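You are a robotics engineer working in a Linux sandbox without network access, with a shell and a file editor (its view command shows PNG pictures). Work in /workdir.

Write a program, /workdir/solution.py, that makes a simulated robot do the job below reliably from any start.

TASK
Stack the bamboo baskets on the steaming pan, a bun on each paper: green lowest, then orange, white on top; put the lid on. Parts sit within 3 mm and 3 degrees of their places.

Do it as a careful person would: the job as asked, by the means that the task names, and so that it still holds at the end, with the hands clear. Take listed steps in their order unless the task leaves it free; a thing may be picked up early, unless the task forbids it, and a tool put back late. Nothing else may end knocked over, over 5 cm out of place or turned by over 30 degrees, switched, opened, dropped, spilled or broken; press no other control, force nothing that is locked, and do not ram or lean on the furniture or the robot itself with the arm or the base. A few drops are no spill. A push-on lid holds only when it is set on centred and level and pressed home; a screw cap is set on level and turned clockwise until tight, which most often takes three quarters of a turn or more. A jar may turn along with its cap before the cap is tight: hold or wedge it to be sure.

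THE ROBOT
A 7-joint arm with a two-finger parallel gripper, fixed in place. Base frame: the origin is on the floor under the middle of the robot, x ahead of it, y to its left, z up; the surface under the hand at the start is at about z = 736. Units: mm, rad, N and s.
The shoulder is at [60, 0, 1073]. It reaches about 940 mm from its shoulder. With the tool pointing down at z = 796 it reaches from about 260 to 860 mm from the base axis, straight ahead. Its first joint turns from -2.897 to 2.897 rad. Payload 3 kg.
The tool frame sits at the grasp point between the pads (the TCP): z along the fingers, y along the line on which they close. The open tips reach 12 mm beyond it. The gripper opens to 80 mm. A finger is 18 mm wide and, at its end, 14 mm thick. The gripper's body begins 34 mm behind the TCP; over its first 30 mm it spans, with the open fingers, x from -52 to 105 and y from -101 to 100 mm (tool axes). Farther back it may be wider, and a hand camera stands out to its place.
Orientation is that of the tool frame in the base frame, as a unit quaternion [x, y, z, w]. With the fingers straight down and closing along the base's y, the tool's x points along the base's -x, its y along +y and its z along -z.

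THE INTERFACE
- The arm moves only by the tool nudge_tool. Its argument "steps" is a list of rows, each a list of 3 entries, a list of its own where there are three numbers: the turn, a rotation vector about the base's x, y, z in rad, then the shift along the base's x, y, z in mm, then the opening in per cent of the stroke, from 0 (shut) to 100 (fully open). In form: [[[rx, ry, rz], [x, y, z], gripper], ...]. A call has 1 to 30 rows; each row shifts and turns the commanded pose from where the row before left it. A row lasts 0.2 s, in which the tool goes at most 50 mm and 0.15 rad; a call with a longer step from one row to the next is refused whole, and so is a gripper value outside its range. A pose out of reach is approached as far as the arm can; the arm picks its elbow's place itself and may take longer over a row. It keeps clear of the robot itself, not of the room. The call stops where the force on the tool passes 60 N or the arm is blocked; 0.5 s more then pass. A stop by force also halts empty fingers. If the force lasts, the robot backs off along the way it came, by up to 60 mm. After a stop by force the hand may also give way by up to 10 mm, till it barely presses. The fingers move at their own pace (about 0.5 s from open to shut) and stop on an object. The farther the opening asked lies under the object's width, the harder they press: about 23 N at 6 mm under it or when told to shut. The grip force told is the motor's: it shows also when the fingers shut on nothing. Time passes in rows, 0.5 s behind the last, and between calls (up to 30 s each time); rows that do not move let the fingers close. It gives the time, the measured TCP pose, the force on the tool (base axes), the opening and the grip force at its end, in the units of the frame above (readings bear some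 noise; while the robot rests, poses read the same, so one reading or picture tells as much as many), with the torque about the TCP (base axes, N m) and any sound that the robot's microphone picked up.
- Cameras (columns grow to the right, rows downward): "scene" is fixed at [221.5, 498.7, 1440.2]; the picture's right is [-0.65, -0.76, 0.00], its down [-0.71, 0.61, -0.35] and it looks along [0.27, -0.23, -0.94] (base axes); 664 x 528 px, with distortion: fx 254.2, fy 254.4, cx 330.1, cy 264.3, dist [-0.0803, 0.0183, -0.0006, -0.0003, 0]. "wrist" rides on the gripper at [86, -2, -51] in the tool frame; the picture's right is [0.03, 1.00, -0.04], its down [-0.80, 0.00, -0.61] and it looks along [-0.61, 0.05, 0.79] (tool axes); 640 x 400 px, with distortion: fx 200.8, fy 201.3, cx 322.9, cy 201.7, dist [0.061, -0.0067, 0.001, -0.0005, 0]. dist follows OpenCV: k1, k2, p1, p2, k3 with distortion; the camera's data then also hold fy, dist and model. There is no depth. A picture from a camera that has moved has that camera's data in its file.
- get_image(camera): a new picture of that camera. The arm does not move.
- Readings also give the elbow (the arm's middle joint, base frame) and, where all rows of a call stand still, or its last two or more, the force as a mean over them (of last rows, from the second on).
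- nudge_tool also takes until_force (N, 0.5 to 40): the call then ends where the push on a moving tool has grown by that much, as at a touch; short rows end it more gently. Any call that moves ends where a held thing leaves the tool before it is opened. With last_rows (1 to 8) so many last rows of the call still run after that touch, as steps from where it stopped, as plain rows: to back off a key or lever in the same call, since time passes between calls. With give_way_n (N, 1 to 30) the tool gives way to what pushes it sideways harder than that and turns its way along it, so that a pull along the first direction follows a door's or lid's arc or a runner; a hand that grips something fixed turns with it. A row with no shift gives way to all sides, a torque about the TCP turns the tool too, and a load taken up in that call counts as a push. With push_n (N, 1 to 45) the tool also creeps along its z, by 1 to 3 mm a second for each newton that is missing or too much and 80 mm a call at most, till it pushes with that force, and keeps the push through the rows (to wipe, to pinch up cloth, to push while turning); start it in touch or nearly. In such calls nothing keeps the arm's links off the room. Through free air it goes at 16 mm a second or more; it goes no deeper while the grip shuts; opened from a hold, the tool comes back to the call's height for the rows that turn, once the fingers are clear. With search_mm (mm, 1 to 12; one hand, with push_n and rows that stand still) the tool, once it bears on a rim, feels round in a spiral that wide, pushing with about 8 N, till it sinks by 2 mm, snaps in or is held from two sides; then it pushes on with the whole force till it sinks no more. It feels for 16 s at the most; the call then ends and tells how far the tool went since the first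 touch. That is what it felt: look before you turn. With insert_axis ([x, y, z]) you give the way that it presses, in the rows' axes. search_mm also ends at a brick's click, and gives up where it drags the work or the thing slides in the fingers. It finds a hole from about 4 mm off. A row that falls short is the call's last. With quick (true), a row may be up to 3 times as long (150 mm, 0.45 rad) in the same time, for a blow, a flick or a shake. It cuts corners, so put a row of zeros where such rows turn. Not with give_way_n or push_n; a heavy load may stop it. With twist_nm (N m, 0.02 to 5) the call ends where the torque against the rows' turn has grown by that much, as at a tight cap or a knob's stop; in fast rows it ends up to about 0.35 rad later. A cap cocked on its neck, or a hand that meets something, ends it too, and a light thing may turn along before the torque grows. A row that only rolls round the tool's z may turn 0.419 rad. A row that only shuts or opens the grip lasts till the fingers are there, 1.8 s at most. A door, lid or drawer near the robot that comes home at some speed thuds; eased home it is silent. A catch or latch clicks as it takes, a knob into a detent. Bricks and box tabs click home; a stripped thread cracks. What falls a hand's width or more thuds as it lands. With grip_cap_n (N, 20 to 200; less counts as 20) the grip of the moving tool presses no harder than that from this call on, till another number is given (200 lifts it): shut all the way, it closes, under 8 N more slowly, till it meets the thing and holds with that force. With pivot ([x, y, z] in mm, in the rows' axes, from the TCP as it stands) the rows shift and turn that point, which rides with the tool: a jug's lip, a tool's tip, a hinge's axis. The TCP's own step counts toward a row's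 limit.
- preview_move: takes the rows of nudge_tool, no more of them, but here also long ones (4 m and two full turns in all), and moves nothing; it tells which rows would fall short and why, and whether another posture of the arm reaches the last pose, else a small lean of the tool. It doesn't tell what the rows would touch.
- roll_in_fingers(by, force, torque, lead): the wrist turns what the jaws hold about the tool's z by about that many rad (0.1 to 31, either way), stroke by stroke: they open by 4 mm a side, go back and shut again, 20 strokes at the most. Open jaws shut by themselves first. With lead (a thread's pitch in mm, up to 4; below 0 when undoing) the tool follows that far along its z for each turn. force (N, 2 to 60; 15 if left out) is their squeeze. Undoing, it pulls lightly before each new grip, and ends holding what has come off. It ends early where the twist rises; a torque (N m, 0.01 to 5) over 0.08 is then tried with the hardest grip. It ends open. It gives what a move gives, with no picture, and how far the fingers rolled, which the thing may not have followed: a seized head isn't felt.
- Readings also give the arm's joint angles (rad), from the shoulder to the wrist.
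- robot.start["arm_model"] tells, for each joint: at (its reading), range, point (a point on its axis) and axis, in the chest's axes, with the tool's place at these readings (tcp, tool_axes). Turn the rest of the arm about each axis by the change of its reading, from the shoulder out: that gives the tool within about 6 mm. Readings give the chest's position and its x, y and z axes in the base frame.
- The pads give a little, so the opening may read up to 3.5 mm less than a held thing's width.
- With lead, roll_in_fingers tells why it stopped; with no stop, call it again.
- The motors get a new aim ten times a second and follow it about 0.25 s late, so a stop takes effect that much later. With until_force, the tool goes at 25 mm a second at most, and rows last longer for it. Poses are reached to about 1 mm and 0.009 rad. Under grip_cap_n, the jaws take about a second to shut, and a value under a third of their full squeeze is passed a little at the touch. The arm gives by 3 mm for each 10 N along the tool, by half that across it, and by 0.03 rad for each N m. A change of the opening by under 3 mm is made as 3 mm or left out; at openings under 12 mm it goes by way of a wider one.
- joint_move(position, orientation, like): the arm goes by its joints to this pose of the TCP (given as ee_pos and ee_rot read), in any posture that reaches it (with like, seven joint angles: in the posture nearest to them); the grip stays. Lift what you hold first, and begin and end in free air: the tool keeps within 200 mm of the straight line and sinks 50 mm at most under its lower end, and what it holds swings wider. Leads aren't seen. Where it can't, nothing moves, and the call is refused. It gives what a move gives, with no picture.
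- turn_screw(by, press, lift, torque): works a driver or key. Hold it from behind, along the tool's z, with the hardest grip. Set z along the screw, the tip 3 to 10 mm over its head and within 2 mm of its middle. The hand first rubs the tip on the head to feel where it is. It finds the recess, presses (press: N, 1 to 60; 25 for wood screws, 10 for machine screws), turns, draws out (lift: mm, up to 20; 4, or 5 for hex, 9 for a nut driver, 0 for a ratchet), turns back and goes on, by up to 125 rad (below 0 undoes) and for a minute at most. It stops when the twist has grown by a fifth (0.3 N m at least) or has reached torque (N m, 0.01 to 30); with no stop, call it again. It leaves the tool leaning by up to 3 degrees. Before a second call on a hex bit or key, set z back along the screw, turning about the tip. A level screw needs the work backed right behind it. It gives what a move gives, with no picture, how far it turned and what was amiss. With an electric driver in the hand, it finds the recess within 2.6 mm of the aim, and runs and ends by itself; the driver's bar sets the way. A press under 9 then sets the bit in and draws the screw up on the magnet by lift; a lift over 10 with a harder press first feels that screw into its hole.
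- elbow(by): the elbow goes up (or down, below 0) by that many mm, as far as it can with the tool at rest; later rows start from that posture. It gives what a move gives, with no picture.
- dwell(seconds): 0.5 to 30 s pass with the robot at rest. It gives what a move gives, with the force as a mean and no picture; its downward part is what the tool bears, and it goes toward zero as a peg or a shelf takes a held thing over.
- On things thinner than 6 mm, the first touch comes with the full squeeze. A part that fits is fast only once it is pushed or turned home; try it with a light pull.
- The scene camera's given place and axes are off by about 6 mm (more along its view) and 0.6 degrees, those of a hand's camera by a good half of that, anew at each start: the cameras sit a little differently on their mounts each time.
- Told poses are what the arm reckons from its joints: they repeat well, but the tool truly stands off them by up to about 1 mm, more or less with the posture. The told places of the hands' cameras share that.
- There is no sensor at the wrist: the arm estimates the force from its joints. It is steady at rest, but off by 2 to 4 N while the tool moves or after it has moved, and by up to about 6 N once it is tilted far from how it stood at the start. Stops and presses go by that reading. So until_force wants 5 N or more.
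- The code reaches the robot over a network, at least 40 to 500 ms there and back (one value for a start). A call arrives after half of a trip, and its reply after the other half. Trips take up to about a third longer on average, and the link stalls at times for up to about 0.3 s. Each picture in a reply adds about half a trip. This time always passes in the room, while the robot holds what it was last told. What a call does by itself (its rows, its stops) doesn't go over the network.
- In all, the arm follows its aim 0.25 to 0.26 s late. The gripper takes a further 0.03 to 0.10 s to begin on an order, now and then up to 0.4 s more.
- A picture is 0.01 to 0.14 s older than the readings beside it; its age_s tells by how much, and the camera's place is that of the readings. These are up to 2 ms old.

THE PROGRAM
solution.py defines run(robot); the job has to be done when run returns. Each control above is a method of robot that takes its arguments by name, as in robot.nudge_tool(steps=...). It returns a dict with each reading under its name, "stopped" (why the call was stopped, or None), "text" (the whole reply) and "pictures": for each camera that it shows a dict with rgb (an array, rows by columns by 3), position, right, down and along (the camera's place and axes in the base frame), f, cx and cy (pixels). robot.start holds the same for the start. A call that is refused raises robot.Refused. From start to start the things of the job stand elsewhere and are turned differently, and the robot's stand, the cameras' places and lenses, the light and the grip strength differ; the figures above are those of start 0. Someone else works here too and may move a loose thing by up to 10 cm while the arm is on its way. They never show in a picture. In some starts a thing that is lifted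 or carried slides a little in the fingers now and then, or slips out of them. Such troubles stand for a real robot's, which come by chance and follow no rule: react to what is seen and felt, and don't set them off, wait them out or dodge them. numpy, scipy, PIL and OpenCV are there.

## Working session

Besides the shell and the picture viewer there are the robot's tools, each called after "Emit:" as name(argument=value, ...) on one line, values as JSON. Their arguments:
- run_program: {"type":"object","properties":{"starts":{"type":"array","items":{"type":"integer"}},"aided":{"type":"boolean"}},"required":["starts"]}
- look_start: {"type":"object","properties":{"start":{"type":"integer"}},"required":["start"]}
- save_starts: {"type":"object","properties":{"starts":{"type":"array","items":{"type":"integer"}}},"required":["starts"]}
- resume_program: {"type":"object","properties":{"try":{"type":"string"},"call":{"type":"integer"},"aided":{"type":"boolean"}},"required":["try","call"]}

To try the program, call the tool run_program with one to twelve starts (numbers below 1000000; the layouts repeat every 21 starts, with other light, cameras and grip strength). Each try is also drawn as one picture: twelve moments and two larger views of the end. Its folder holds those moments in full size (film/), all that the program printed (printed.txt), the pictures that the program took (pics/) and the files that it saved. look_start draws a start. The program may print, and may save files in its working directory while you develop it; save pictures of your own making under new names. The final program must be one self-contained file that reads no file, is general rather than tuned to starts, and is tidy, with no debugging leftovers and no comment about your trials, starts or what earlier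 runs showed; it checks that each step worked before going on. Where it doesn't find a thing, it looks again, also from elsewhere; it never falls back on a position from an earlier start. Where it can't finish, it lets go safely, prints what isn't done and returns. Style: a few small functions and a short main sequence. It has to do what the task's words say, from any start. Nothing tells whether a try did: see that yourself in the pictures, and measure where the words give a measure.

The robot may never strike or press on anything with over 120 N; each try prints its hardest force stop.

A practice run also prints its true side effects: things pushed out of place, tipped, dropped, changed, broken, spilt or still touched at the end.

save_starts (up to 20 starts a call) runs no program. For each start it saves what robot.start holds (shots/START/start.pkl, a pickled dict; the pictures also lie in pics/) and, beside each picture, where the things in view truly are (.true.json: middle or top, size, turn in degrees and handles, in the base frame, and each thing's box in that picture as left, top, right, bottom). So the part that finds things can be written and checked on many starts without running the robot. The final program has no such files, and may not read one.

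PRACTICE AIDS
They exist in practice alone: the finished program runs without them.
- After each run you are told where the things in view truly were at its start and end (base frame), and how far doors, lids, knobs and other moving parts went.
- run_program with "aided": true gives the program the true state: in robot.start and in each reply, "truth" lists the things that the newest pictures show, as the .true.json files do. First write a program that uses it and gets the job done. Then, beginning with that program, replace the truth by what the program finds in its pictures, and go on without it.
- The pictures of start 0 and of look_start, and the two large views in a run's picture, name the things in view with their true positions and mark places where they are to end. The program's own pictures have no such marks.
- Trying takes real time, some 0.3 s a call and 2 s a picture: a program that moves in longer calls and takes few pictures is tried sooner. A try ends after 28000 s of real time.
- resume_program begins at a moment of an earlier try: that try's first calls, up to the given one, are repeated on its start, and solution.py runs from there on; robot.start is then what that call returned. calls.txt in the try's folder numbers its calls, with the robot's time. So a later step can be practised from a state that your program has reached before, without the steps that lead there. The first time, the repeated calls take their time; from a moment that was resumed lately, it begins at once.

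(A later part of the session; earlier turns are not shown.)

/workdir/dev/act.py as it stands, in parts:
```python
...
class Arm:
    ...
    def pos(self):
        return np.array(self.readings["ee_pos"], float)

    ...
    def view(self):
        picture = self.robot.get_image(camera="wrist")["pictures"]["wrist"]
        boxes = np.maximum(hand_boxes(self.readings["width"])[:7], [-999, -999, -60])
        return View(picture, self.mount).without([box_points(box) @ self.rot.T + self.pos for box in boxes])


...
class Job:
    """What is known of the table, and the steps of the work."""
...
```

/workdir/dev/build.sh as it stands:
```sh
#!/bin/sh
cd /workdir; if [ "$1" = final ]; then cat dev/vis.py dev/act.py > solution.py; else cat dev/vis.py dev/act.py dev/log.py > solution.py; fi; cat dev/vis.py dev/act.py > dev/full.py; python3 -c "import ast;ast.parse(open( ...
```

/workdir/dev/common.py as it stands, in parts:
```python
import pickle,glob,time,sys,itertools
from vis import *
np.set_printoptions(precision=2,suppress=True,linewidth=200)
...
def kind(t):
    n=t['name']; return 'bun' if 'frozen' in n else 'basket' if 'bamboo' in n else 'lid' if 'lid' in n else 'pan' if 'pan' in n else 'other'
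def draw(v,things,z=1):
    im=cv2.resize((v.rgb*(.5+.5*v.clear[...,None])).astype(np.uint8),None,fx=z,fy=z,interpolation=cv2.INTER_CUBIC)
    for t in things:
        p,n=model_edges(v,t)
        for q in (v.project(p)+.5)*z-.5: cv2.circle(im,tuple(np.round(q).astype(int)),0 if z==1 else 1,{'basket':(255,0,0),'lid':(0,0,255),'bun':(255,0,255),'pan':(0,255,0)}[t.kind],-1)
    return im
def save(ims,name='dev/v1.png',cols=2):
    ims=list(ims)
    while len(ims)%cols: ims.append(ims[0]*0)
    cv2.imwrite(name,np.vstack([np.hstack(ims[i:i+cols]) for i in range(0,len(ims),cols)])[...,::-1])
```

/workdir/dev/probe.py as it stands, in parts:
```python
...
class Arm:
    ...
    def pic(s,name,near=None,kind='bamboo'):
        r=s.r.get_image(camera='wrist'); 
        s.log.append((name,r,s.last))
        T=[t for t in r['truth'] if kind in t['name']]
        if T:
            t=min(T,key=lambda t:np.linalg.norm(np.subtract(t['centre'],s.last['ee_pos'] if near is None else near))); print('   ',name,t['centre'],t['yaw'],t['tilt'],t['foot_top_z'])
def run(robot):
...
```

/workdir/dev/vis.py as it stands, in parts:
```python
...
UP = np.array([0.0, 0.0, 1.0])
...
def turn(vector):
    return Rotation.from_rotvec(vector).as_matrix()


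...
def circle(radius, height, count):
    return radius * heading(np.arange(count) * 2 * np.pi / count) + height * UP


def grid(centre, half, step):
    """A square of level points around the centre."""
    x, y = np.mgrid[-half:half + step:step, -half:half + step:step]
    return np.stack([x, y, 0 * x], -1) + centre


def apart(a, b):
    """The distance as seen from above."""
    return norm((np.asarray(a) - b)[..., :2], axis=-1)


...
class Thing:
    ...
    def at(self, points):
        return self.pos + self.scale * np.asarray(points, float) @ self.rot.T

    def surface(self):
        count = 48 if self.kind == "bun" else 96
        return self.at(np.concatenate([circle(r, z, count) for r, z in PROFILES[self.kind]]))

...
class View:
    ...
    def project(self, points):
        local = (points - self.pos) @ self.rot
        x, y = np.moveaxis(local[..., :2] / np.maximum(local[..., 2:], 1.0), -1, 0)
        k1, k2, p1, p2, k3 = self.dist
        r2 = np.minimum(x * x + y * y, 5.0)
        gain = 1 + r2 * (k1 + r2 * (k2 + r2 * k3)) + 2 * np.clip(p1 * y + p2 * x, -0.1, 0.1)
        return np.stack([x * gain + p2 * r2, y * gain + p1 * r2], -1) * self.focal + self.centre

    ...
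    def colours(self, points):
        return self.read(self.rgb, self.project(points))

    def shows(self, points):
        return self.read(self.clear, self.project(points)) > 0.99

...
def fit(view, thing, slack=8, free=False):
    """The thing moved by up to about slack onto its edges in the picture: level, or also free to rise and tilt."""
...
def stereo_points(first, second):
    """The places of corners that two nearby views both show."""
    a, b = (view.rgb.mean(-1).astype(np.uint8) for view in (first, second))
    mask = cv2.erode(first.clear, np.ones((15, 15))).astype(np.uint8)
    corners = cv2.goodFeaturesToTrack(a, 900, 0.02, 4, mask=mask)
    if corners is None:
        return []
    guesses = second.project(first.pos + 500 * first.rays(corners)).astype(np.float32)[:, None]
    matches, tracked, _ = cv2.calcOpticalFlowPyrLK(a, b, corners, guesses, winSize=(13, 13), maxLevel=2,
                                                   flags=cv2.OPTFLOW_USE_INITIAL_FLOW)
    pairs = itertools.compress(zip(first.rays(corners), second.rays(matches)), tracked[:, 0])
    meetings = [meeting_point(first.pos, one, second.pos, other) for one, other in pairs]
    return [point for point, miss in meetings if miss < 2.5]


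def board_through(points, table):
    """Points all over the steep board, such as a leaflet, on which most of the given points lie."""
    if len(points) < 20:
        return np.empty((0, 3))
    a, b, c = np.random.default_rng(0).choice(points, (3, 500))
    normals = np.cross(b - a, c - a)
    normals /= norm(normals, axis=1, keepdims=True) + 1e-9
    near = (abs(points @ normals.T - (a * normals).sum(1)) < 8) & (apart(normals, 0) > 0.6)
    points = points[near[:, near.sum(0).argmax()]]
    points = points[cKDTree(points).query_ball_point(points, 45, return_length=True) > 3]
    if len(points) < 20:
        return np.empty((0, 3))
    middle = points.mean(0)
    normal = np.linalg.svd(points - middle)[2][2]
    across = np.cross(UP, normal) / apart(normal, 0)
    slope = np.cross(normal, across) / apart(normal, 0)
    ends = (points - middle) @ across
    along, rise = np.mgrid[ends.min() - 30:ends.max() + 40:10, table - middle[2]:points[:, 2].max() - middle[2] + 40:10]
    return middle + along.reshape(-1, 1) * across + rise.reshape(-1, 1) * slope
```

```bash
cd /workdir && sed -i 's/first.rays(corners)).astype(np.float32)\[:, None\]/first.rays(corners))[:, None].astype(np.float32, order="C")/' dev/vis.py && dev/build.sh && sed -i 's/^from vis import \*/from full import */' dev/common.py && cat >> dev/common.py <<'E'
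class Fake:
    Refused=KeyError
    def __init__(s,e): s.start=e[2]; s.e=e
    def get_image(s,camera): return s.e[1]
def load(run): return pickle.load(open(glob.glob(f'runs/{run}/log.pkl')[0],'rb'))
def job_at(e):
    j=Job(Fake(e)); d=e[3]; j.arm.mount=d['mount']; j.table=d['table']; j.scale=d['scale']; j.leaflet=d['leaflet']; j.arm.opening=d['opening']; j.arm.load=d['load'] and Thing(**d['load'])
    for k in ('stack','buns','loose'): setattr(j,k,[Thing(**t) for t in d[k]])
    return j
E
cat > dev/t6.py <<'E'
from common import *
ims=[]
for run in sys.argv[1:]:
    L=load(run); E=[e for e in L if 'leaflet' in e[0]]; j=job_at(E[0]); views=[job_at(e).arm.view() for e in E]; pan=j.stack[0].pos
    points = np.reshape([p for pair in zip(views, views[1:]) for p in stereo_points(*pair)], (-1, 3))
    points=points[(apart(points, pan) < 750) & (points[:, 2] > j.table + 70)]
    B=board_through(points,j.table); t=[t for t in E[1][1]['truth'] if 'steamer leaflet' in t['name']]
    print(len(points),B.mean(0),B[[0,-1]].ravel(),t)
    for v in views[1:3]:
        im=draw(v,[])
        for q in v.project(B[::3]): cv2.circle(im,tuple(np.round(q).astype(int)),0,(0,0,255),-1)
        for q in v.project(points): cv2.circle(im,tuple(np.round(q).astype(int)),0,(255,0,0),-1)
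        ims.append(im)
save(ims[:6])
E
python3 dev/t6.py 007_start0 007_start6 007_start17; grep -h calibrate\ \( runs/007*/trace.txt; head -30 runs/007_start0/trace.txt | grep -v PIC | cut -c1-170
```

```text
924 solution.py
520 [938.88 435.68 890.71] [ 693.62  537.58  735.71 1184.14  333.79 1045.71] []
522 [758.56 668.16 879.88] [ 506.52  702.98  734.88 1010.6   633.34 1024.88] []
426 [ 653.09 -752.11  886.52] [ 429.43 -919.62  731.52  876.74 -584.6  1041.52] []
calibrate (1.3s) scale 0.979 table 735.7 [ 0.1 -0.1  2.6] pan [523.5 387.8 735.7] sup 0.00 tilt 0.0 err [ 0.5 -0.2  0. ] ttilt 0
calibrate (1.3s) scale 0.946 table 731.5 [-0.1  0.9  5.7] pan [ 533.4 -348.8  731.5] sup 0.00 tilt 0.0 err [0.4 0.2 0.8] ttilt 0
calibrate (1.4s) scale 1.047 table 734.9 [-0.9 -1.9 -1. ] pan [374.8 548.4 734.9] sup 0.00 tilt 0.0 err [-1.2  0.4  0.4] ttilt 0
   #1 t5 survey/calibrate/look/travel n20 [ 500.5  407.7 1050.7] miss [-0.3  0.4  1.5] 0.005 F [ 1.6 -1.8  0.7] w 80.0 0.1  
   #3 t7 survey/calibrate/look/travel n6 [565.3 364.7 919.7] miss [0.2 0.  0.2] 0.006 F [ 0.3 -1.6 -2.3] w 80.0 0.0  
   #5 t11 survey/calibrate/look/travel n13 [485.9 356.6 929.7] miss [ 0.5 -0.5 -0.5] 0.003 F [-0.5 -0.4  0.4] w 80.0 0.0  
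   #7 t14 survey/calibrate/look/travel n8 [ 549.9  409.2 1039.9] miss [-0.4 -0.9  0.9] 0.007 F [ 0.1  0.1 -1. ] w 80.0 0.0  
   #9 t16 survey/calibrate/look/travel n5 [556.1 415.3 894.7] miss [-0.3  0.9  0.2] 0.008 F [ 0.1 -0.1 -1.8] w 80.0 0.0  
   #11 t20 survey/calibrate/look/travel n14 [536.8 355.  933.4] miss [ 0.1 -0.3 -0.9] 0.004 F [-0.1 -0.2 -1.1] w 80.0 0.0  
   #13 t24 survey/calibrate/look/travel n13 [510.6 379.8 919.3] miss [ 0.4 -0.3 -0.5] 0.003 F [ 0.3 -3.1  0.5] w 80.0 0.0  
   #15 t28 survey/calibrate/look/travel n14 [ 503.3  436.8 1017.3] miss [-0.8 -0.2  0.6] 0.010 F [ 1.8 -0.7 -2. ] w 80.0 0.1  
   #17 t30 survey/calibrate/look/travel n4 [501.  440.1 887.4] miss [0.  0.5 0.6] 0.007 F [ 1.5 -0.1  0.4] w 80.0 0.0  
calibrate (1.3s) scale 0.979 table 735.7 [ 0.1 -0.1  2.6] pan [523.5 387.8 735.7] sup 0.00 tilt 0.0 err [ 0.5 -0.2  0. ] ttilt 0
   #19 t34 survey/find_leaflet/travel n16 [ 446.9  478.8 1065.5] miss [ 0.4 -1.  -0.2] 0.004 F [-1.8 -2.2 -1. ] w 80.0 0.0  
   #21 t36 survey/find_leaflet/travel n4 [ 498.4  418.6 1065.9] miss [0.5 0.1 0.2] 0.004 F [-0.2 -2.1 -1.8] w 80.0 0.0  
   #23 t38 survey/find_leaflet/travel n4 [ 549.3  357.5 1065. ] miss [ 0.1  0.4 -0.7] 0.004 F [-0.5 -0.7 -1.7] w 80.0 0.0  
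   #25 t40 survey/find_leaflet/travel n4 [ 600.1  295.4 1065.7] miss [-0.4 -0.3 -0. ] 0.003 F [-0.6 -0.7  0.9] w 80.0 0.0  
Traceback (most recent call last):
  File "solution.py", line 922, in run
    try: _run(Proxy(robot))
```

View /workdir/dev/v1.png

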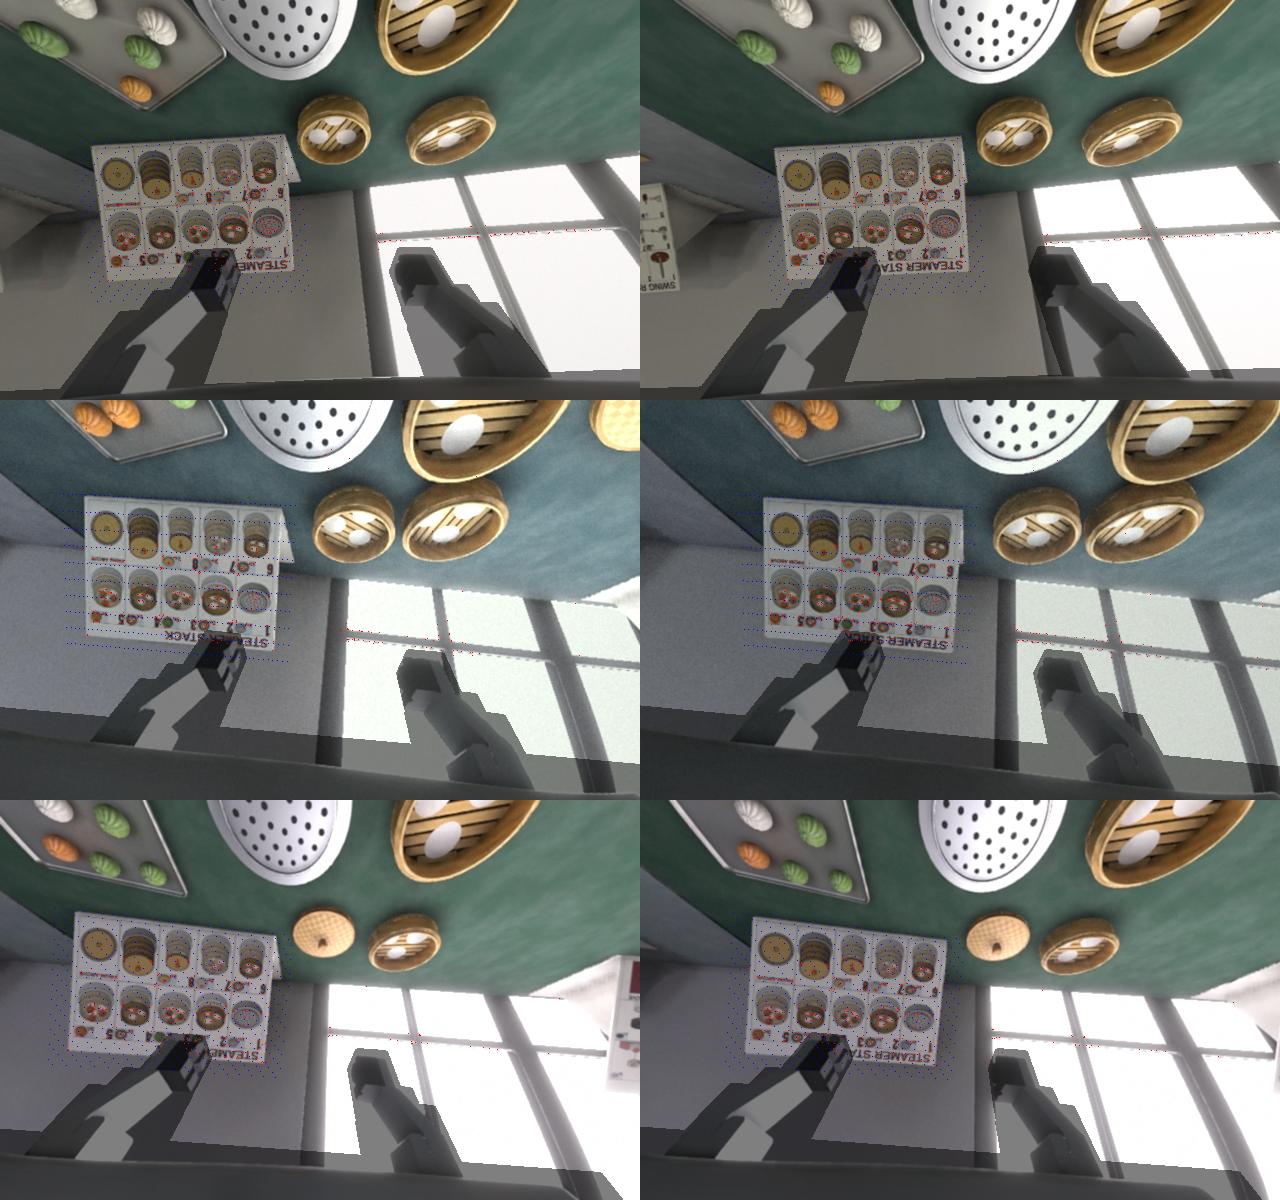

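```bash
cd /workdir && sed -i 's/ends.min() - 30:ends.max() + 40:10/ends.min() - 12:ends.max() + 20:10/' dev/vis.py && dev/build.sh
```

```text
924 solution.py
```

Emit:
run_program(starts=[0,6,17], aided=true)

```text
start 0: the program ran to its end; ended at 628 s after 337 calls; force stops 0; side effects: none; picture: runs/008_start0/film.png
truly, at the start (base frame, mm): steaming pan middle [523.0, 388.0, 767.0], turned 53.0 degrees; small bamboo basket middle [409.0, 536.0, 760.0], turned -28.0 degrees; frozen green bun middle [782.0, 202.0, 755.0], turned -146.0 degrees; frozen green bun middle [724.0, 158.0, 755.0], turned 35.0 degrees; frozen green bun middle [714.0, 291.0, 755.0], turned -96.0 degrees; small bamboo basket middle [484.0, 771.0, 760.0], turned -6.0 degrees; frozen orange bun middle [627.0, 253.0, 755.0], turned 129.0 degrees; frozen orange bun middle [608.0, 182.0, 755.0], turned 16.0 degrees; frozen orange bun middle [789.0, 288.0, 755.0], turned -51.0 degrees; small bamboo basket middle [637.0, 587.0, 760.0], turned 10.0 degrees; frozen white bun middle [697.0, 230.0, 755.0], turned 20.0 degrees; frozen white bun middle [665.0, 190.0, 755.0], turned 66.0 degrees; frozen white bun middle [664.0, 301.0, 755.0], turned -109.0 degrees; woven basket lid middle [203.0, 636.0, 763.0], turned -23.0 degrees; soup bun tray middle [705.0, 237.0, 741.0], turned -20.0 degrees
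truly, at the end (base frame, mm): steaming pan middle [523.0, 388.0, 767.0], turned 53.0 degrees; small bamboo basket middle [525.0, 388.0, 817.0], turned -65.0 degrees; small bamboo basket middle [526.0, 388.0, 903.0], turned -65.0 degrees; small bamboo basket middle [525.0, 388.0, 860.0], turned 55.0 degrees; woven basket lid middle [526.0, 388.0, 948.0], turned 13.0 degrees; soup bun tray middle [705.0, 237.0, 741.0], turned -20.0 degrees
Trying again: the bun is not where it was.
Trying again: the hand met something on its way to the bun.
Trying again: the lid slipped out of the fingers.
Trying again: the lid is not where it was.
Trying again: the lid is not where it was.
Trying again: the lid is not where it was.
Trying again: the lid is not where it was.
Stopped, as too many tries failed. Not done: the lid.

start 6: the program ran to its end; ended at 521 s after 274 calls; force stops 0; side effects: none; picture: runs/008_start6/film.png
truly, at the start (base frame, mm): steaming pan middle [376.0, 548.0, 768.0], turned -37.0 degrees; small bamboo basket middle [223.0, 663.0, 760.0], turned -21.0 degrees; frozen green bun middle [527.0, 495.0, 754.0], turned 12.0 degrees; frozen green bun middle [510.0, 365.0, 754.0], turned -25.0 degrees; frozen green bun middle [638.0, 323.0, 754.0], turned -1.0 degrees; small bamboo basket middle [257.0, 844.0, 760.0], turned -126.0 degrees; frozen orange bun middle [674.0, 458.0, 754.0], turned -31.0 degrees; frozen orange bun middle [520.0, 424.0, 754.0], turned -36.0 degrees; frozen orange bun middle [622.0, 472.0, 754.0], turned 88.0 degrees; small bamboo basket middle [419.0, 785.0, 760.0], turned 121.0 degrees; frozen white bun middle [574.0, 372.0, 754.0], turned 22.0 degrees; frozen white bun middle [588.0, 424.0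, 754.0], turned -99.0 degrees; frozen white bun middle [642.0, 395.0, 754.0], turned -120.0 degrees; woven basket lid middle [26.0, 725.0, 763.0], turned -47.0 degrees; soup bun tray middle [598.0, 424.0, 740.0], turned -15.0 degrees
truly, at the end (base frame, mm): steaming pan middle [376.0, 549.0, 768.0], turned -37.0 degrees; small bamboo basket middle [375.0, 551.0, 821.0], turned -37.0 degrees; small bamboo basket middle [374.0, 553.0, 913.0], turned -158.0 degrees; small bamboo basket middle [374.0, 553.0, 867.0], turned 83.0 degrees; woven basket lid middle [372.0, 552.0, 962.0], turned -84.0 degrees
Trying again: the hand met something on its way to the basket.
Trying again: the stack is not where it was.
Trying again: the stack is not where it was.
The steamer is stacked, filled and covered.

start 17: the program ran to its end; ended at 638 s after 317 calls; force stops 0; side effects: none; picture: runs/008_start17/film.png
truly, at the start (base frame, mm): steaming pan middle [533.0, -349.0, 761.0], turned -138.0 degrees; small bamboo basket middle [645.0, -172.0, 755.0], turned -112.0 degrees; frozen green bun middle [435.0, -578.0, 749.0], turned -34.0 degrees; frozen green bun middle [497.0, -611.0, 749.0], turned 18.0 degrees; frozen green bun middle [452.0, -669.0, 749.0], turned 15.0 degrees; small bamboo basket middle [858.0, -260.0, 755.0], turned -114.0 degrees; frozen orange bun middle [408.0, -699.0, 749.0], turned -93.0 degrees; frozen orange bun middle [331.0, -655.0, 749.0], turned 140.0 degrees; frozen orange bun middle [361.0, -517.0, 749.0], turned -135.0 degrees; small bamboo basket middle [649.0, 72.0, 755.0], turned -45.0 degrees; frozen white bun middle [271.0, -627.0, 749.0], turned -29.0 degrees; frozen white bun middle [388.0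, -628.0, 749.0], turned -35.0 degrees; frozen white bun middle [347.0, -579.0, 749.0], turned -48.0 degrees; woven basket lid middle [756.0, -410.0, 757.0], turned -141.0 degrees
truly, at the end (base frame, mm): steaming pan middle [533.0, -349.0, 761.0], turned -138.0 degrees; small bamboo basket middle [534.0, -349.0, 809.0], turned -138.0 degrees; small bamboo basket middle [535.0, -347.0, 851.0], turned -138.0 degrees; small bamboo basket middle [536.0, -347.0, 892.0], turned -138.0 degrees; frozen white bun middle [275.0, -631.0, 749.0], turned -31.0 degrees; woven basket lid middle [777.0, -456.0, 757.0], turned -150.0 degrees; soup bun tray middle [391.0, -625.0, 736.0], turned -132.0 degrees; steamer leaflet middle [666.0, -761.0, 871.0], turned -125.0 degrees
Trying again: the bun is not where it was.
Trying again: the bun met something above its paper.
Trying again: the bun met something above its paper.
Trying again: the basket slipped out of the fingers.
Trying again: the bun met something above its paper.
Trying again: the bun met something above its paper.
Trying again: the bun met something above its paper.
Trying again: the bun met something above its paper.
Trying again: the bun met something above its paper.
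Trying again: the bun met something above its paper.
Trying again: the bun met something above its paper.
Trying again: the bun met something above its paper.
Trying again: the bun met something above its paper.
Trying again: the bun met something above its paper.
Trying again: the bun met something above its paper.
Trying again: the bun met something above its paper.
Trying again: the stack is not where it was.
Stopped, as too many tries failed. Not done: the white buns, the lid.
```

```bash
cd /workdir; sed -n '28,112p' runs/008_start0/trace.txt | sed 's/try_stacking\///;s/try_filling\///' | cut -c1-190
```

```text
find_leaflet (0.1s) 1504 [1042.5  218.7  735.7  824.   661.2 1045.7]
   #27 t44 survey/sweep/look/travel n14 [ 747.8  148.5 1000.3] miss [ 0.4  0.1 -0.8] 0.009 F [ 1.9 -0.8 -1.3] w 80.0 0.1  
   #28 PIC 13 survey/sweep/look
note (1.0s) seen Bgggooow known Bgggooow
   #29 t48 survey/sweep/look/travel n12 [ 590.8  459.6 1001.6] miss [-1.3 -0.2  0.5] 0.005 F [ 2.1 -2.  -0.7] w 80.0 0.0  
   #30 PIC 14 survey/sweep/look
note (1.3s) seen BBBo known BBBgggoooow
   #31 t53 survey/sweep/look/travel n11 [ 307.6  659.  1002.1] miss [1.1 0.4 1. ] 0.005 F [ 1.2 -2.5  1. ] w 80.0 0.0  
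   #32 PIC 15 survey/sweep/look
note (1.3s) seen BBL known BBBLgggoooow
   #33 t57 on_top/look/travel n11 [499.7 439.5 942. ] miss [-0.4 -0.  -0.7] 0.007 F [-0.1  0.  -0.3] w 80.0 0.1  
   #34 PIC 16 on_top/look
follow_stack (0.1s) True pan [523.7 387.8 735.7] sup 0.00 tilt 0.0 err [ 0.7 -0.2 -0. ] ttilt 0
on_top (0.2s) None
   #35 t60 find/look/travel n7 [374.  577.9 906.5] miss [ 0.3 -0.   0.5] 0.004 F [ 0.4 -2.2  0.2] w 80.0 0.1  
   #36 PIC 17 find/look
note (1.3s) seen BBBL known BBBLgggoooow
plan_grip (0.1s) basket [409.7 535.6 735.7] sup 0.96 tilt 0.0 err [ 0.7 -0.4  0.1] ttilt 0 value 11.8 twist 0.67 pitch/roll [0.0, 0.0] stretch 515
   #37 t64 pick/travel n8 [342.3 524.2 819.8] miss [0.1 0.5 0.1] 0.003 F [ 1.1 -2.2 -0.4] w 28.5 0.1  
   #38 PIC 18 pick
   #39 t68 pick/lower n11 [341.3 523.9 772.9] miss [-0.6  0.2  0. ] 0.004 F [ 1.   1.1 -1. ] w 28.5 0.0  
   #40 t69 pick/grip n1 [341.3 523.9 772.7] miss [ 0.   0.  -0.2] 0.003 F [ 0.9  0.5 -1.2] w 9.1 22.9  
hold (0.0s) basket [408.8 535.6 735.7] sup 0.78 tilt 0.0 err [-0.2 -0.4  0.1] ttilt 0 local [  0.1 -68.3  37.4]
   #41 t72 nest/travel n13 [608.  339.9 865.3] miss [ 0.6  0.  -0.1] 0.008 F [ 0.4 -0.2 -2.1] w 9.1 22.7  
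   #42 PIC 19 nest
hold (0.0s) basket [666.5 305.8 828.9] sup 0.91 tilt 0.5 err [-0.3 -0.4  1.4] ttilt 1 local [  0.8 -67.7  36.4]
follow_stack (0.1s) True pan [522.9 387.7 735.7] sup 0.00 tilt 0.0 err [-0.1 -0.3 -0. ] ttilt 0
   #43 t75 nest/travel n7 [463.6 420.4 851.9] miss [ 0.1 -0.7  0.3] 0.009 F [ 0.1 -1.6 -1.5] w 9.1 22.8  
   #44 t76 nest/lower n4 [463.4 422.  837.9] miss [-0.1  0.9 -0.3] 0.003 F [ 1.6 -0.9  0.7] w 9.1 22.6  
   #45 t79 nest/lower n8 [463.8 421.2 829.5] miss [0.3 0.1 3.8] 0.003 F [-1.1  0.   0.9] w 9.1 22.8 stopped in row 8: the force on the tool changed by as much as was asked; the commanded pos
   #46 t80 nest/let_go/grip n1 [462.9 420.4 829.5] miss [-0.9 -0.8  0. ] 0.000 F [-0.8  0.   0.5] w 25.1 0.0  
   #47 t81 nest/let_go/rise n3 [463.  420.1 874. ] miss [ 0.1 -0.3 -0.5] 0.003 F [ 0.4 -1.1 -0.4] w 25.1 0.1  
   #48 t84 on_top/look/travel n10 [500.2 439.8 942.7] miss [0.8 0.3 0. ] 0.007 F [-0.5 -0.6 -2.9] w 25.1 0.0  
   #49 PIC 20 on_top/look
on_top (0.1s) basket [523.8 387.9 792.7] sup 0.92 tilt 0.6 err [ 0.5 -0.1  0.2] ttilt 0 off [0.8 0.2 0.2]
   #50 t86 inspect_basket/look/travel n3 [499.7 441.2 894.9] miss [-0.1  0.4 -0.2] 0.005 F [-1.  -1.2 -1. ] w 25.1 0.1  
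   #51 PIC 21 inspect_basket/look
follow_stack (0.0s) True basket [523.5 387.9 792.5] sup 0.00 tilt 0.0 err [ 0.5 -0.1 -0.1] ttilt 0
inspect_basket (0.3s) none
   #52 t89 find/look/travel n8 [705.4 346.9 869.5] miss [ 0.   0.2 -0.5] 0.004 F [ 2.   0.1 -0.7] w 25.1 0.0  
   #53 PIC 22 find/look
note (1.0s) seen gooww known BBLgggooooww
plan_grip (0.3s) greenbun [714.3 290.7 739.6] sup 1.22 tilt 0.0 err [ 0.3 -0.3 -0.5] ttilt 0 value 2.3 twist -0.07 pitch/roll [0.0, -0.15] stretch 640
   #54 t94 pick/travel n13 [714.2 290.4 828.6] miss [-0.1 -0.3  0.8] 0.003 F [ 0.4  0.3 -1.3] w 43.1 0.0  
   #55 PIC 23 pick
   #56 t98 pick/lower n15 [713.9 290.2 758.3] miss [ 0.3 -0.5 -0.4] 0.007 F [-0.1 -2.   0.4] w 43.1 0.0  
   #57 t100 pick/grip n1 [713.7 290.2 758.1] miss [-0.2  0.  -0.2] 0.000 F [ 0.  -1.9  0.3] w 35.5 23.0  
hold (0.0s) greenbun [713.7 290.3 739.6] sup 0.93 tilt 0.0 err [-0.3 -0.7 -0.5] ttilt 0 local [-0.   3.  18.2]
   #58 t103 travel n11 [519.4 352.3 880.5] miss [-0.2 -0.5  0.4] 0.008 F [ 0.3 -1.   1.3] w 35.5 22.5  
   #59 PIC 24 try_filling
follow_stack (0.0s) True basket [523.  388.  792.5] sup 0.00 tilt 0.0 err [ 0.   0.  -0.1] ttilt 0
   #60 t106 lower n12 [518.3 354.  828.3] miss [-0.6  1.  -0.4] 0.006 F [-0.3 -1.6  0.1] w 35.5 23.1  
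   #61 t108 lower n5 [519.4 353.  822.6] miss [0.5 0.  0.9] 0.006 F [-0.4 -1.2  3.3] w 35.5 23.1  
   #62 t110 let_go/grip n1 [519.2 353.2 822. ] miss [-0.2  0.2 -0.6] 0.010 F [ 0.8 -1.3  0.3] w 41.5 0.1  
   #63 t111 let_go/rise n3 [519.6 352.6 866.6] miss [ 0.4 -0.6 -0.4] 0.003 F [0.4 0.3 0.1] w 41.5 0.2  
   #64 t113 inspect_basket/look/travel n8 [498.6 440.8 895. ] miss [-0.4 -0.1 -0.1] 0.003 F [ 0.2 -0.3 -0.7] w 41.5 0.1  
   #65 PIC 25 inspect_basket/look
follow_stack (0.0s) True basket [524.9 387.8 792.5] sup 0.00 tilt 0.0 err [-0.1 -0.2 -0.1] ttilt 0
inspect_basket (0.3s) 
      greenbun [519.9 356.4 804.2] sup 0.79 tilt 0.0 err [-2.1  2.4  0.1] ttilt 0 off 3.9
plan_grip (0.3s) greenbun [519.9 356.4 804.2] sup 0.79 tilt 0.0 err [-2.1  2.4  0.1] ttilt 0 value 1.4 twist 0.74 pitch/roll [0.45, 0.0] stretch 570
   #66 t116 pick/travel n6 [519.6 356.2 874.7] miss [-0.3 -0.2  0.4] 0.007 F [ 2.1 -0.5 -1. ] w 41.5 0.0  
   #67 PIC 26 pick
   #68 t120 pick/lower n12 [522.  353.6 822.8] miss [ 0.3  0.2 -0.5] 0.006 F [ 2.  -1.6  0.1] w 41.5 0.1  
   #69 t121 pick/grip n1 [522.1 353.6 822.8] miss [0.1 0.  0. ] 0.000 F [ 2.1 -1.4  0. ] w 34.9 23.1  
hold (0.0s) greenbun [522.1 353.4 804.2] sup 0.83 tilt 0.0 err [ 0.1 -0.6  0.1] ttilt 0 local [-7.9  0.  16.8]
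   #70 t122 travel n3 [521.6 353.6 877.4] miss [0.4 0.7 0.4] 0.003 F [ 0.3 -0.1 -3.1] w 34.9 22.7  
   #71 PIC 27 try_filling
follow_stack (0.0s) True basket [524.3 387.5 792.5] sup 0.00 tilt 0.0 err [-0.7 -0.5 -0.1] ttilt 0
   #72 t125 lower n11 [520.3 351.5 828.2] miss [-0.3 -1.2 -0.6] 0.008 F [ 1.1 -0.2 -1.6] w 34.9 23.2  
   #73 t127 lower n5 [520.6 353.4 823.1] miss [0.  0.7 1.3] 0.000 F [ 1.5 -0.7  3.3] w 34.9 22.9  
   #74 t128 let_go/grip n1 [520.9 353.5 822. ] miss [ 0.3  0.1 -1.1] 0.002 F [ 1.3 -0.5  0.4] w 40.9 0.0  
   #75 t130 let_go/rise n3 [521.  353.6 866.8] miss [ 0.1  0.1 -0.2] 0.000 F [ 0.5 -0.5 -2.6] w 40.9 0.0  
   #76 t132 inspect_basket/look/travel n6 [500.3 440.4 895. ] miss [-0.1  0.  -0.1] 0.007 F [-0.3  0.1 -0.2] w 40.9 0.1  
   #77 PIC 28 inspect_basket/look
follow_stack (0.0s) True basket [524.9 388.1 792.5] sup 0.00 tilt 0.0 err [-0.1  0.1 -0.1] ttilt 0
inspect_basket (0.3s) 
      greenbun [519.4 356.  804.2] sup 0.78 tilt 0.0 err [-0.6  2.   0.1] ttilt 0 off 3.4
plan_grip (0.3s) greenbun [519.4 356.  804.2] sup 0.78 tilt 0.0 err [-0.6  2.   0.1] ttilt 0 value 1.3 twist 0.74 pitch/roll [0.3, 0.0] stretch 543
   #78 t134 pick/travel n6 [519.5 356.2 874.1] miss [0.1 0.2 0.4] 0.007 F [-0.2  0.2  0.1] w 43.9 0.0  
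   #79 PIC 29 pick
SETBACK the bun is not where it was
   #80 t137 inspect_basket/look/travel n6 [500.7 440.9 895.1] miss [-0.3 -0.1  0. ] 0.007 F [ 1.9 -1.  -0.4] w 43.9 0.0  
   #81 PIC 30 inspect_basket/look
follow_stack (0.0s) True basket [524.9 388.  792.5] sup 0.00 tilt 0.0 err [-0.1 -0.  -0.1] ttilt 0
```

```bash
cd /workdir && cat >> dev/common.py <<'E'
def crop(v,c,things=(),half=85,z=2):
    im=np.pad(draw(v,things,z),((600,600),(600,600),(0,0))); x,y=np.clip((v.project(c)*z+600).astype(int),half*z,[im.shape[1]-half*z,im.shape[0]-half*z]); h=half*z
    return im[y-h:y+h,x-h:x+h].copy()
E
cat > dev/t7.py <<'E'
from common import *
ims=[]
for run in sys.argv[1:]:
    L=load(run); I=[i for i,e in enumerate(L[:-1]) if 'inspect' in e[0] and ('on_top' in L[i+1][0])]
    I=(I+[max(i for i,e in enumerate(L[:-1]) if 'inspect' in e[0])])[:3]
    for i in I:
        v=job_at(L[i]).arm.view(); j=job_at(L[i+1]); ims.append(crop(v,j.stack[-1].at(20*UP),j.buns,70,3))
save(ims,cols=3)
E
python3 dev/t7.py 008_start0 008_start6 008_start17
```

```text
(no output)
```

View /workdir/dev/v1.png

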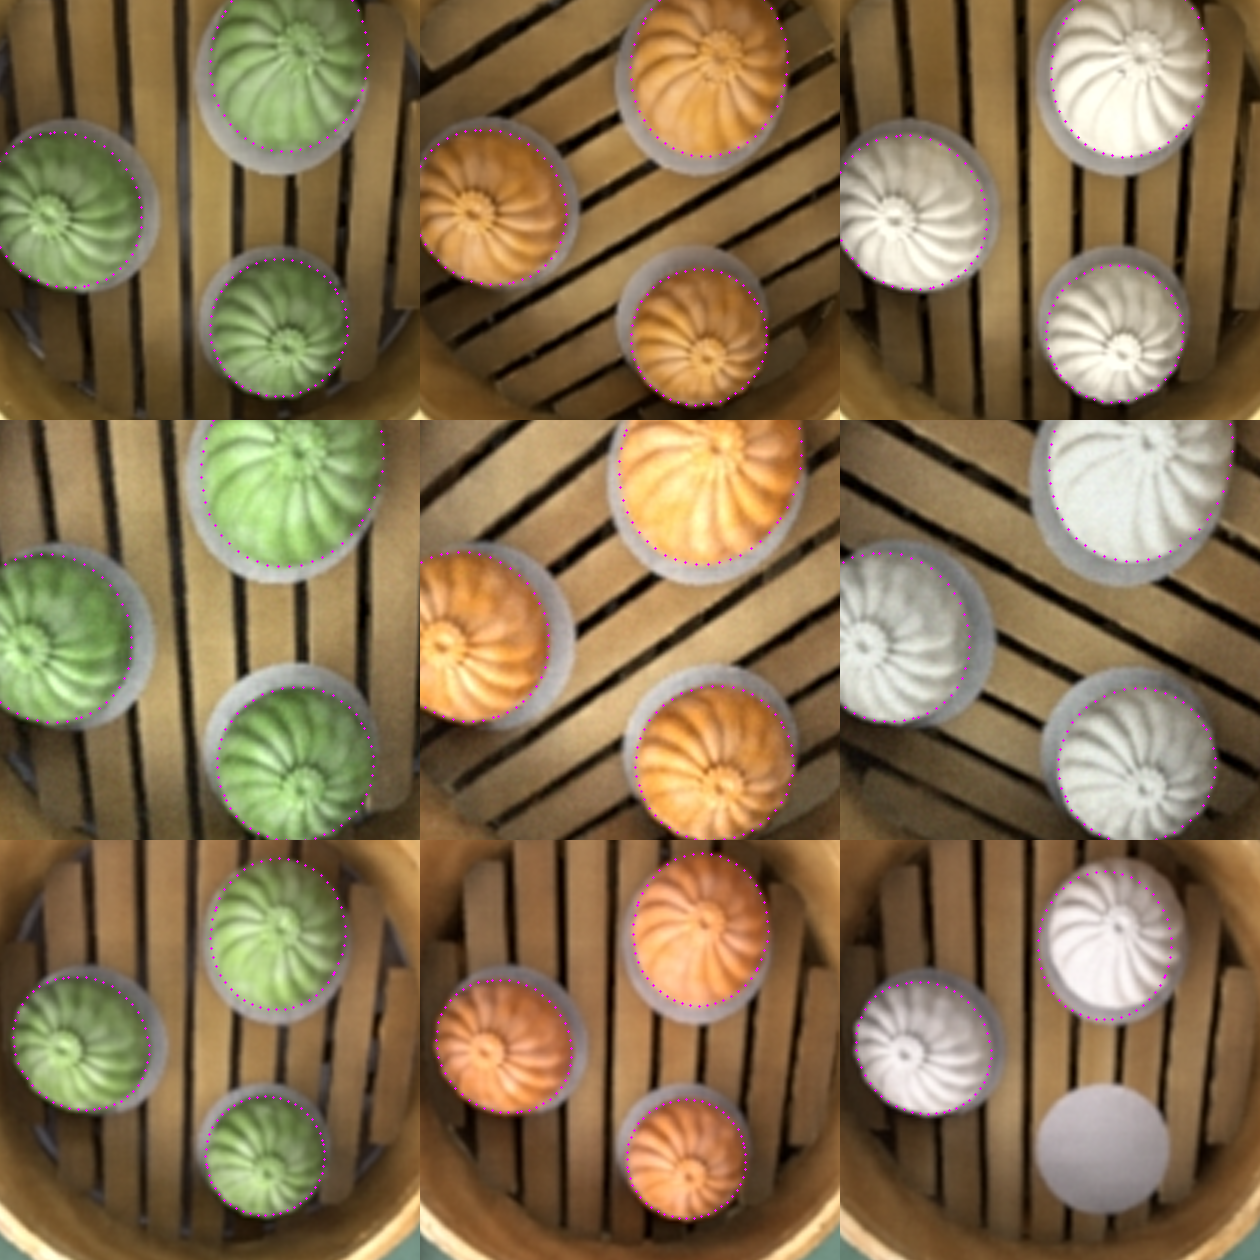

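```bash
cd /workdir && cat > dev/t8.py <<'E'
from common import *
def rings(r0,r1,tw):
    radii=np.arange(r0,r1); heights=np.interp(radii,[4,7,12,16],[27.5,26,23.7,19])
    return np.array([circle(r,z,96)@turn(tw*max(r-7,0)**2*UP).T for r,z in zip(radii,heights)])
def pl(view,bun,shifts,R,lo,hi):
    P=(bun.at(R)[None]+shifts[:,None,None])
    w=np.fft.rfft(np.log(view.colours(P).mean(-1)+10))
    return (abs(w[...,lo:hi].mean(1))**2).sum(-1)/(abs(w[...,4:])**2).mean(1).sum(-1)
def centred(view,bun,*a):
    for half,step in ((5,1),(1,.25)):
        S=grid(np.zeros(3),half,step).reshape(-1,3); p=pl(view,bun,S,*a); bun=replace(bun,pos=bun.pos+S[p.argmax()],support=p.max())
    return bun
V={'fit':lambda v,b:fit(v,b,3),'p7':lambda v,b:centred(v,b,rings(7,17,.002),11,18),'p5':lambda v,b:centred(v,b,rings(5,16,.002),11,18),'p5w':lambda v,b:centred(v,b,rings(5,16,.002),9,35),'p5n':lambda v,b:centred(v,b,rings(5,16,.002),13,16),'p5f':lambda v,b:fit(v,centred(v,b,rings(5,16,.002),13,16),0)}
E={}; rng=np.random.default_rng(0)
for run in sys.argv[1:]:
    for e in load(run):
        what='inspect' if 'inspect' in e[0] else 'find' if 'filling/find' in e[0] else 'pick' if 'filling/pick' in e[0] else None
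        if not what: continue
        j=job_at(e); v=j.arm.view()
        if j.arm.load: continue
        for x in e[1]['truth']:
            if kind(x)!='bun' or x['tilt']>3: continue
            z=min([j.table+4*j.scale,j.stack[-1].pos[2]+12*j.scale],key=lambda z:abs(z-x['foot_top_z'][0]))
            b=Thing('bun',np.r_[x['centre'][:2],z],j.scale)
            if abs(z-x['foot_top_z'][0])>2.5 or norm(b.pos-v.pos)>240 or not v.shows(b.surface()).all(): continue
            if what=='pick' and apart(b.pos,j.arm.pos)>10: continue
            g=replace(b,pos=b.pos+np.r_[rng.normal(0,1.2,2),0]); d=(b.pos-v.pos); d=d/-d[2]
            for k,f in V.items():
                r=f(v,g); E.setdefault((what,k),[]).append([apart(r.pos,b.pos),r.support,(r.pos-b.pos)[:2]@d[:2],d[:2]@d[:2]])
for k,e in sorted(E.items()): e=np.array(e); print(k,len(e),np.percentile(e[:,0],[50,90,98,100]),np.percentile(e[:,1],[0,5,50]),'dz %.1f'%(e[:,2].sum()/e[:,3].sum()))
E
python3 dev/t8.py 008_start0 008_start6 008_start17
```

```text
('find', 'fit') 75 [0.97 1.69 1.95 2.08] [0.65 0.77 0.94] dz -0.8
('find', 'p5') 75 [0.85 1.51 1.77 2.02] [0.49 0.55 0.71] dz -0.5
('find', 'p5f') 75 [0.96 1.69 1.95 2.08] [0.65 0.78 0.94] dz -0.8
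('find', 'p5n') 75 [0.76 1.33 1.48 1.56] [0.41 0.48 0.65] dz -0.1
('find', 'p5w') 75 [0.85 1.66 2.18 2.37] [0.5  0.56 0.73] dz -0.5
('find', 'p7') 75 [0.83 1.51 1.72 1.96] [0.59 0.63 0.78] dz -0.7
('inspect', 'fit') 63 [0.83 1.25 3.79 5.01] [0.54 0.66 0.94] dz -0.9
('inspect', 'p5') 63 [0.8  1.11 1.33 1.41] [0.65 0.67 0.76] dz 1.2
('inspect', 'p5f') 63 [0.79 1.11 1.26 1.33] [0.86 0.88 0.96] dz 0.2
('inspect', 'p5n') 63 [0.79 1.11 1.26 1.27] [0.56 0.63 0.73] dz 0.6
('inspect', 'p5w') 63 [0.8  1.11 1.32 1.41] [0.66 0.7  0.79] dz 1.2
('inspect', 'p7') 63 [0.83 1.24 1.45 1.6 ] [0.71 0.74 0.8 ] dz -0.1
('pick', 'fit') 35 [0.82 1.26 2.15 2.99] [0.61 0.65 0.88] dz -0.1
('pick', 'p5') 35 [0.78 1.51 2.09 2.95] [0.42 0.45 0.67] dz -0.1
('pick', 'p5f') 35 [0.82 1.24 2.15 2.99] [0.61 0.65 0.84] dz -0.1
('pick', 'p5n') 35 [0.66 1.29 1.91 2.61] [0.29 0.4  0.6 ] dz -0.0
('pick', 'p5w') 35 [0.86 1.59 2.24 2.95] [0.45 0.47 0.69] dz -0.1
('pick', 'p7') 35 [0.6  1.51 2.09 3.02] [0.47 0.54 0.74] dz -0.5
```

```bash
cd /workdir && cat > dev/tr.sh <<'E'
#!/bin/sh
# tr.sh run pattern before after max
grep -m ${5:-1} -B $3 -A $4 "$2" runs/$1/trace.txt | sed 's/try_stacking\///;s/try_filling\///;s/stopped in row \([0-9]*\): the force on the tool changed.*/TOUCH\1/;s/ ([0-9.]*s)//;s/  */ /g' | cut -c1-200
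E
chmod +x dev/tr.sh; dev/tr.sh 008_start0 "hand met" 4 0; dev/tr.sh 008_start0 "lid slipped" 10 10; echo; dev/tr.sh 008_start6 "hand met" 4 0;  dev/tr.sh 008_start6 "stack is not" 3 3 2; echo; dev/tr.sh 008_start17 "met something" 4 0 4; dev/tr.sh 008_start17 "slipped" 6 8
```

```text
 #143 t250 pick/travel n6 [626.6 252.6 867.1] miss [-1.3 0.3 -0.2] 0.003 F [-0.1 1.2 0. ] w 42.8 0.0 
 #144 t254 pick/lower n13 [628.5 252.6 807.8] miss [ 0.6 0.3 -0.9] 0.002 F [-0.8 -0.6 1.9] w 42.8 0.1 
 #145 PIC 49 pick
 #146 t257 pick/lower n11 [627.5 251.2 763.9] miss [ 0.3 -0.5 5.2] 0.004 F [-0.2 -1.7 4.1] w 43.0 0.1 TOUCH11
SETBACK the hand met something on its way to the bun
 #269 t510 find/look/travel n15 [153.8 662. 906.5] miss [0.4 0.2 0.5] 0.007 F [ 1. -2.1 0.7] w 40.3 0.0 
 #270 PIC 85 find/look
note seen L known Low
plan_grip lid [203. 636.7 735.7] sup 0.99 tilt 0.0 err [ 0. 0.7 -0.4] ttilt 0 value 12.0 twist 0.92 pitch/roll [0.0, 0.0] stretch 571
 #271 t514 pick/travel n6 [202.6 636.4 820.9] miss [-0.4 -0.3 0.2] 0.007 F [ 0.3 -0.5 -0.4] w 47.3 0.0 
 #272 PIC 86 pick
 #273 t517 pick/lower n10 [202.8 636.5 780.4] miss [-0.1 0. -0.3] 0.005 F [ 1.7 0.3 -0.9] w 47.3 0.1 
 #274 t518 pick/grip n1 [202.8 636.4 780.6] miss [ 0. -0.1 0.2] 0.000 F [ 1.2 0. -0.2] w 23.4 23.0 
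hold lid [202.8 636.4 735.7] sup 0.98 tilt 0.0 err [-0.2 0.4 -0.4] ttilt 0 local [-0.1 0.2 44.9]
 #275 t521 nest/travel n15 [281.7 549.8 860.1] miss [ -79.4 166.7 -141. ] 0.427 F [-0.1 -0.8 -0.8] w 0.0 15.8 stopped in row 7: the held thing left the tool; the commanded pose is now the measured one
SETBACK the lid slipped out of the fingers
 #276 t524 on_top/look/travel n12 [ 502.8 440. 1072.3] miss [0.1 0.2 0.4] 0.009 F [ 1.1 -0.9 -0.5] w 0.0 16.7 
 #277 PIC 87 on_top/look
follow_stack True basket [526. 388. 878.6] sup 0.00 tilt 0.0 err [-0. 0. 0.1] ttilt 0
on_top None
 #278 t527 find/sweep/look/travel n13 [ 746.1 148.7 1001. ] miss [-1.2 -0.2 -0.1] 0.006 F [-1.3 -0.5 -0.2] w 0.0 15.9 
 #279 PIC 88 find/sweep/look
note seen known ow
 #280 t532 find/sweep/look/travel n11 [ 592.8 460.1 1002. ] miss [ 1.1 -0.1 0.9] 0.008 F [ 2.3 -1.2 0. ] w 0.0 16.9 
 #281 PIC 89 find/sweep/look
note seen Lo known Low

 #98 t183 pick/travel n18 [481.5 747.7 907.8] miss [ 0.3 -0.3 0. ] 0.008 F [1.2 2.2 1.6] w 29.4 0.0 
 #99 t188 pick/lower n18 [480.1 748. 823.9] miss [-1.1 -0. -0.6] 0.009 F [0.7 1.4 2. ] w 29.4 0.0 
 #100 PIC 36 pick
 #101 t191 pick/lower n11 [486.2 749.5 784.9] miss [ 3.9 1.4 10.4] 0.016 F [-0.8 1.4 0.7] w 29.4 0.1 
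SETBACK the hand met something on its way to the basket
 #128 t241 travel n12 [387.9 517.9 931.4] miss [-0.7 -0.2 -0.3] 0.004 F [ 0.7 0.8 -1.2] w 37.1 63.2 
 #129 PIC 45 try_filling
follow_stack False basket [373.9 552.8 841.5] sup 0.00 tilt 0.0 err [-1.1 0.8 0.6] ttilt 0
SETBACK the stack is not where it was
 #130 t244 inspect_basket/look/travel n6 [333.6 594.5 944.8] miss [ 0.6 0.6 -0.1] 0.011 F [ 1.6 1.6 -2. ] w 37.1 62.5 
 #131 PIC 46 inspect_basket/look
follow_stack True basket [374. 552.8 841.5] sup 0.00 tilt 0.0 err [-1. 0.8 0.6] ttilt 0
--
 #193 t372 travel n21 [387.6 517.7 976.4] miss [ 0.6 -0.5 -0.2] 0.005 F [ 1.9 0.4 -1.2] w 36.8 62.9 
 #194 PIC 65 try_filling
follow_stack False basket [372.7 553.2 887.5] sup 0.00 tilt 0.0 err [-1.3 0.2 0.7] ttilt 0
SETBACK the stack is not where it was
 #195 t375 inspect_basket/look/travel n6 [331.5 594.6 990.5] miss [-0.1 0.3 -0.4] 0.004 F [ 0.6 0.6 -0.3] w 36.4 62.7 
 #196 PIC 66 inspect_basket/look
follow_stack True basket [372.8 553.3 887.5] sup 0.00 tilt 0.0 err [-1.2 0.3 0.7] ttilt 0

 #78 t155 travel n14 [ 501.2 -354.9 868.9] miss [ 0.8 0.4 -0.3] 0.006 F [-1.7 -1.3 0.8] w 33.5 30.5 
 #79 PIC 31 try_filling
follow_stack True basket [ 534.2 -348.7 786.3] sup 0.00 tilt 0.0 err [0.2 0.3 0.9] ttilt 0
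 #80 t158 lower n11 [ 499.9 -356.7 845.2] miss [-0.3 -0.9 23. ] 0.005 F [-0.8 -0.5 1.1] w 33.5 29.9 TOUCH8
SETBACK the bun met something above its paper
--
 #97 t196 travel n16 [ 499.9 -353.9 871.3] miss [-0.3 1.2 -0.7] 0.004 F [-1. -0.2 0.4] w 33.5 29.8 
 #98 PIC 37 try_filling
follow_stack True basket [ 534.3 -348.6 786.3] sup 0.00 tilt 0.0 err [0.3 0.4 0.9] ttilt 0
 #99 t200 lower n11 [ 500.6 -356.2 848. ] miss [ 0.6 -0.7 23. ] 0.007 F [-1.8 0.1 1. ] w 33.5 30.1 TOUCH8
SETBACK the bun met something above its paper
--
 #225 t471 travel n14 [ 503.4 -354. 952.1] miss [ 0.1 0.2 -0.1] 0.006 F [ 0. -0.2 -0.3] w 32.9 30.1 
 #226 PIC 76 try_filling
follow_stack True basket [ 535.5 -347.8 869.4] sup 0.00 tilt 0.0 err [-0.5 -0.8 1. ] ttilt 0
 #227 t474 lower n11 [ 503.2 -355.5 929. ] miss [ 1. -0.4 23.8] 0.005 F [-0.7 0.2 2.2] w 32.9 29.9 TOUCH8
SETBACK the bun met something above its paper
--
 #230 t479 travel n6 [ 503. -354.5 952.3] miss [-0.3 -0.4 0.1] 0.004 F [-0.2 -0.9 0.2] w 32.9 30.0 
 #231 PIC 78 try_filling
follow_stack True basket [ 535.7 -347.5 869.4] sup 0.00 tilt 0.0 err [-0.3 -0.5 1. ] ttilt 0
 #232 t482 lower n11 [ 502.8 -354.7 929.1] miss [ 0.4 0. 23.9] 0.008 F [-0.8 0.8 2.3] w 32.9 29.6 TOUCH8
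SETBACK the bun met something above its paper
 #177 t369 pick/travel n7 [706.4 40.1 813.3] miss [-0. 1.4 -0.4] 0.003 F [-0.1 0.9 -0.7] w 28.5 0.1 
 #178 PIC 61 pick
 #179 t373 pick/lower n11 [705.8 37.9 767. ] miss [-0.3 -1. -0.4] 0.002 F [ 0.8 1.2 -0.4] w 28.5 0.1 
 #180 t374 pick/grip n1 [705.8 37.9 767.2] miss [0. 0. 0.2] 0.005 F [ 0.8 1.2 -0.3] w 8.1 30.1 
hold basket [649.1 71.8 731.5] sup 0.93 tilt 0.0 err [ 0.1 -0.2 0.1] ttilt 0 local [-0.9 66. 35.9]
 #181 t379 nest/travel n17 [ 596.5 -268.6 941.3] miss [0.3 0.3 0.6] 0.009 F [-0.4 -0.2 -0.9] w 0.0 23.5 stopped in row 17: the held thing left the tool; the commanded pose is now the measured one 
SETBACK the basket slipped out of the fingers
 #182 t382 on_top/look/travel n14 [ 580.6 -311.4 1017.8] miss [ 0.3 0.4 -0.8] 0.002 F [ 0.3 -1. 0. ] w 0.0 22.7 
 #183 PIC 62 on_top/look
follow_stack True basket [ 535.9 -347. 827.9] sup 0.00 tilt 0.0 err [ 0.9 -0. 0.5] ttilt 0
on_top None
 #184 t386 find/sweep/look/travel n13 [ 368.7 -632.1 998.2] miss [ 0.3 -0.1 1.2] 0.010 F [1.3 0.2 0.1] w 0.0 23.9 
 #185 PIC 63 find/sweep/look
note seen ww known Lwww
 #186 t391 find/sweep/look/travel n11 [ 633. -406.7 996.7] miss [-0.7 0.1 -0.3] 0.014 F [ 0.4 -0.3 -1.2] w 0.0 23.8 
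```

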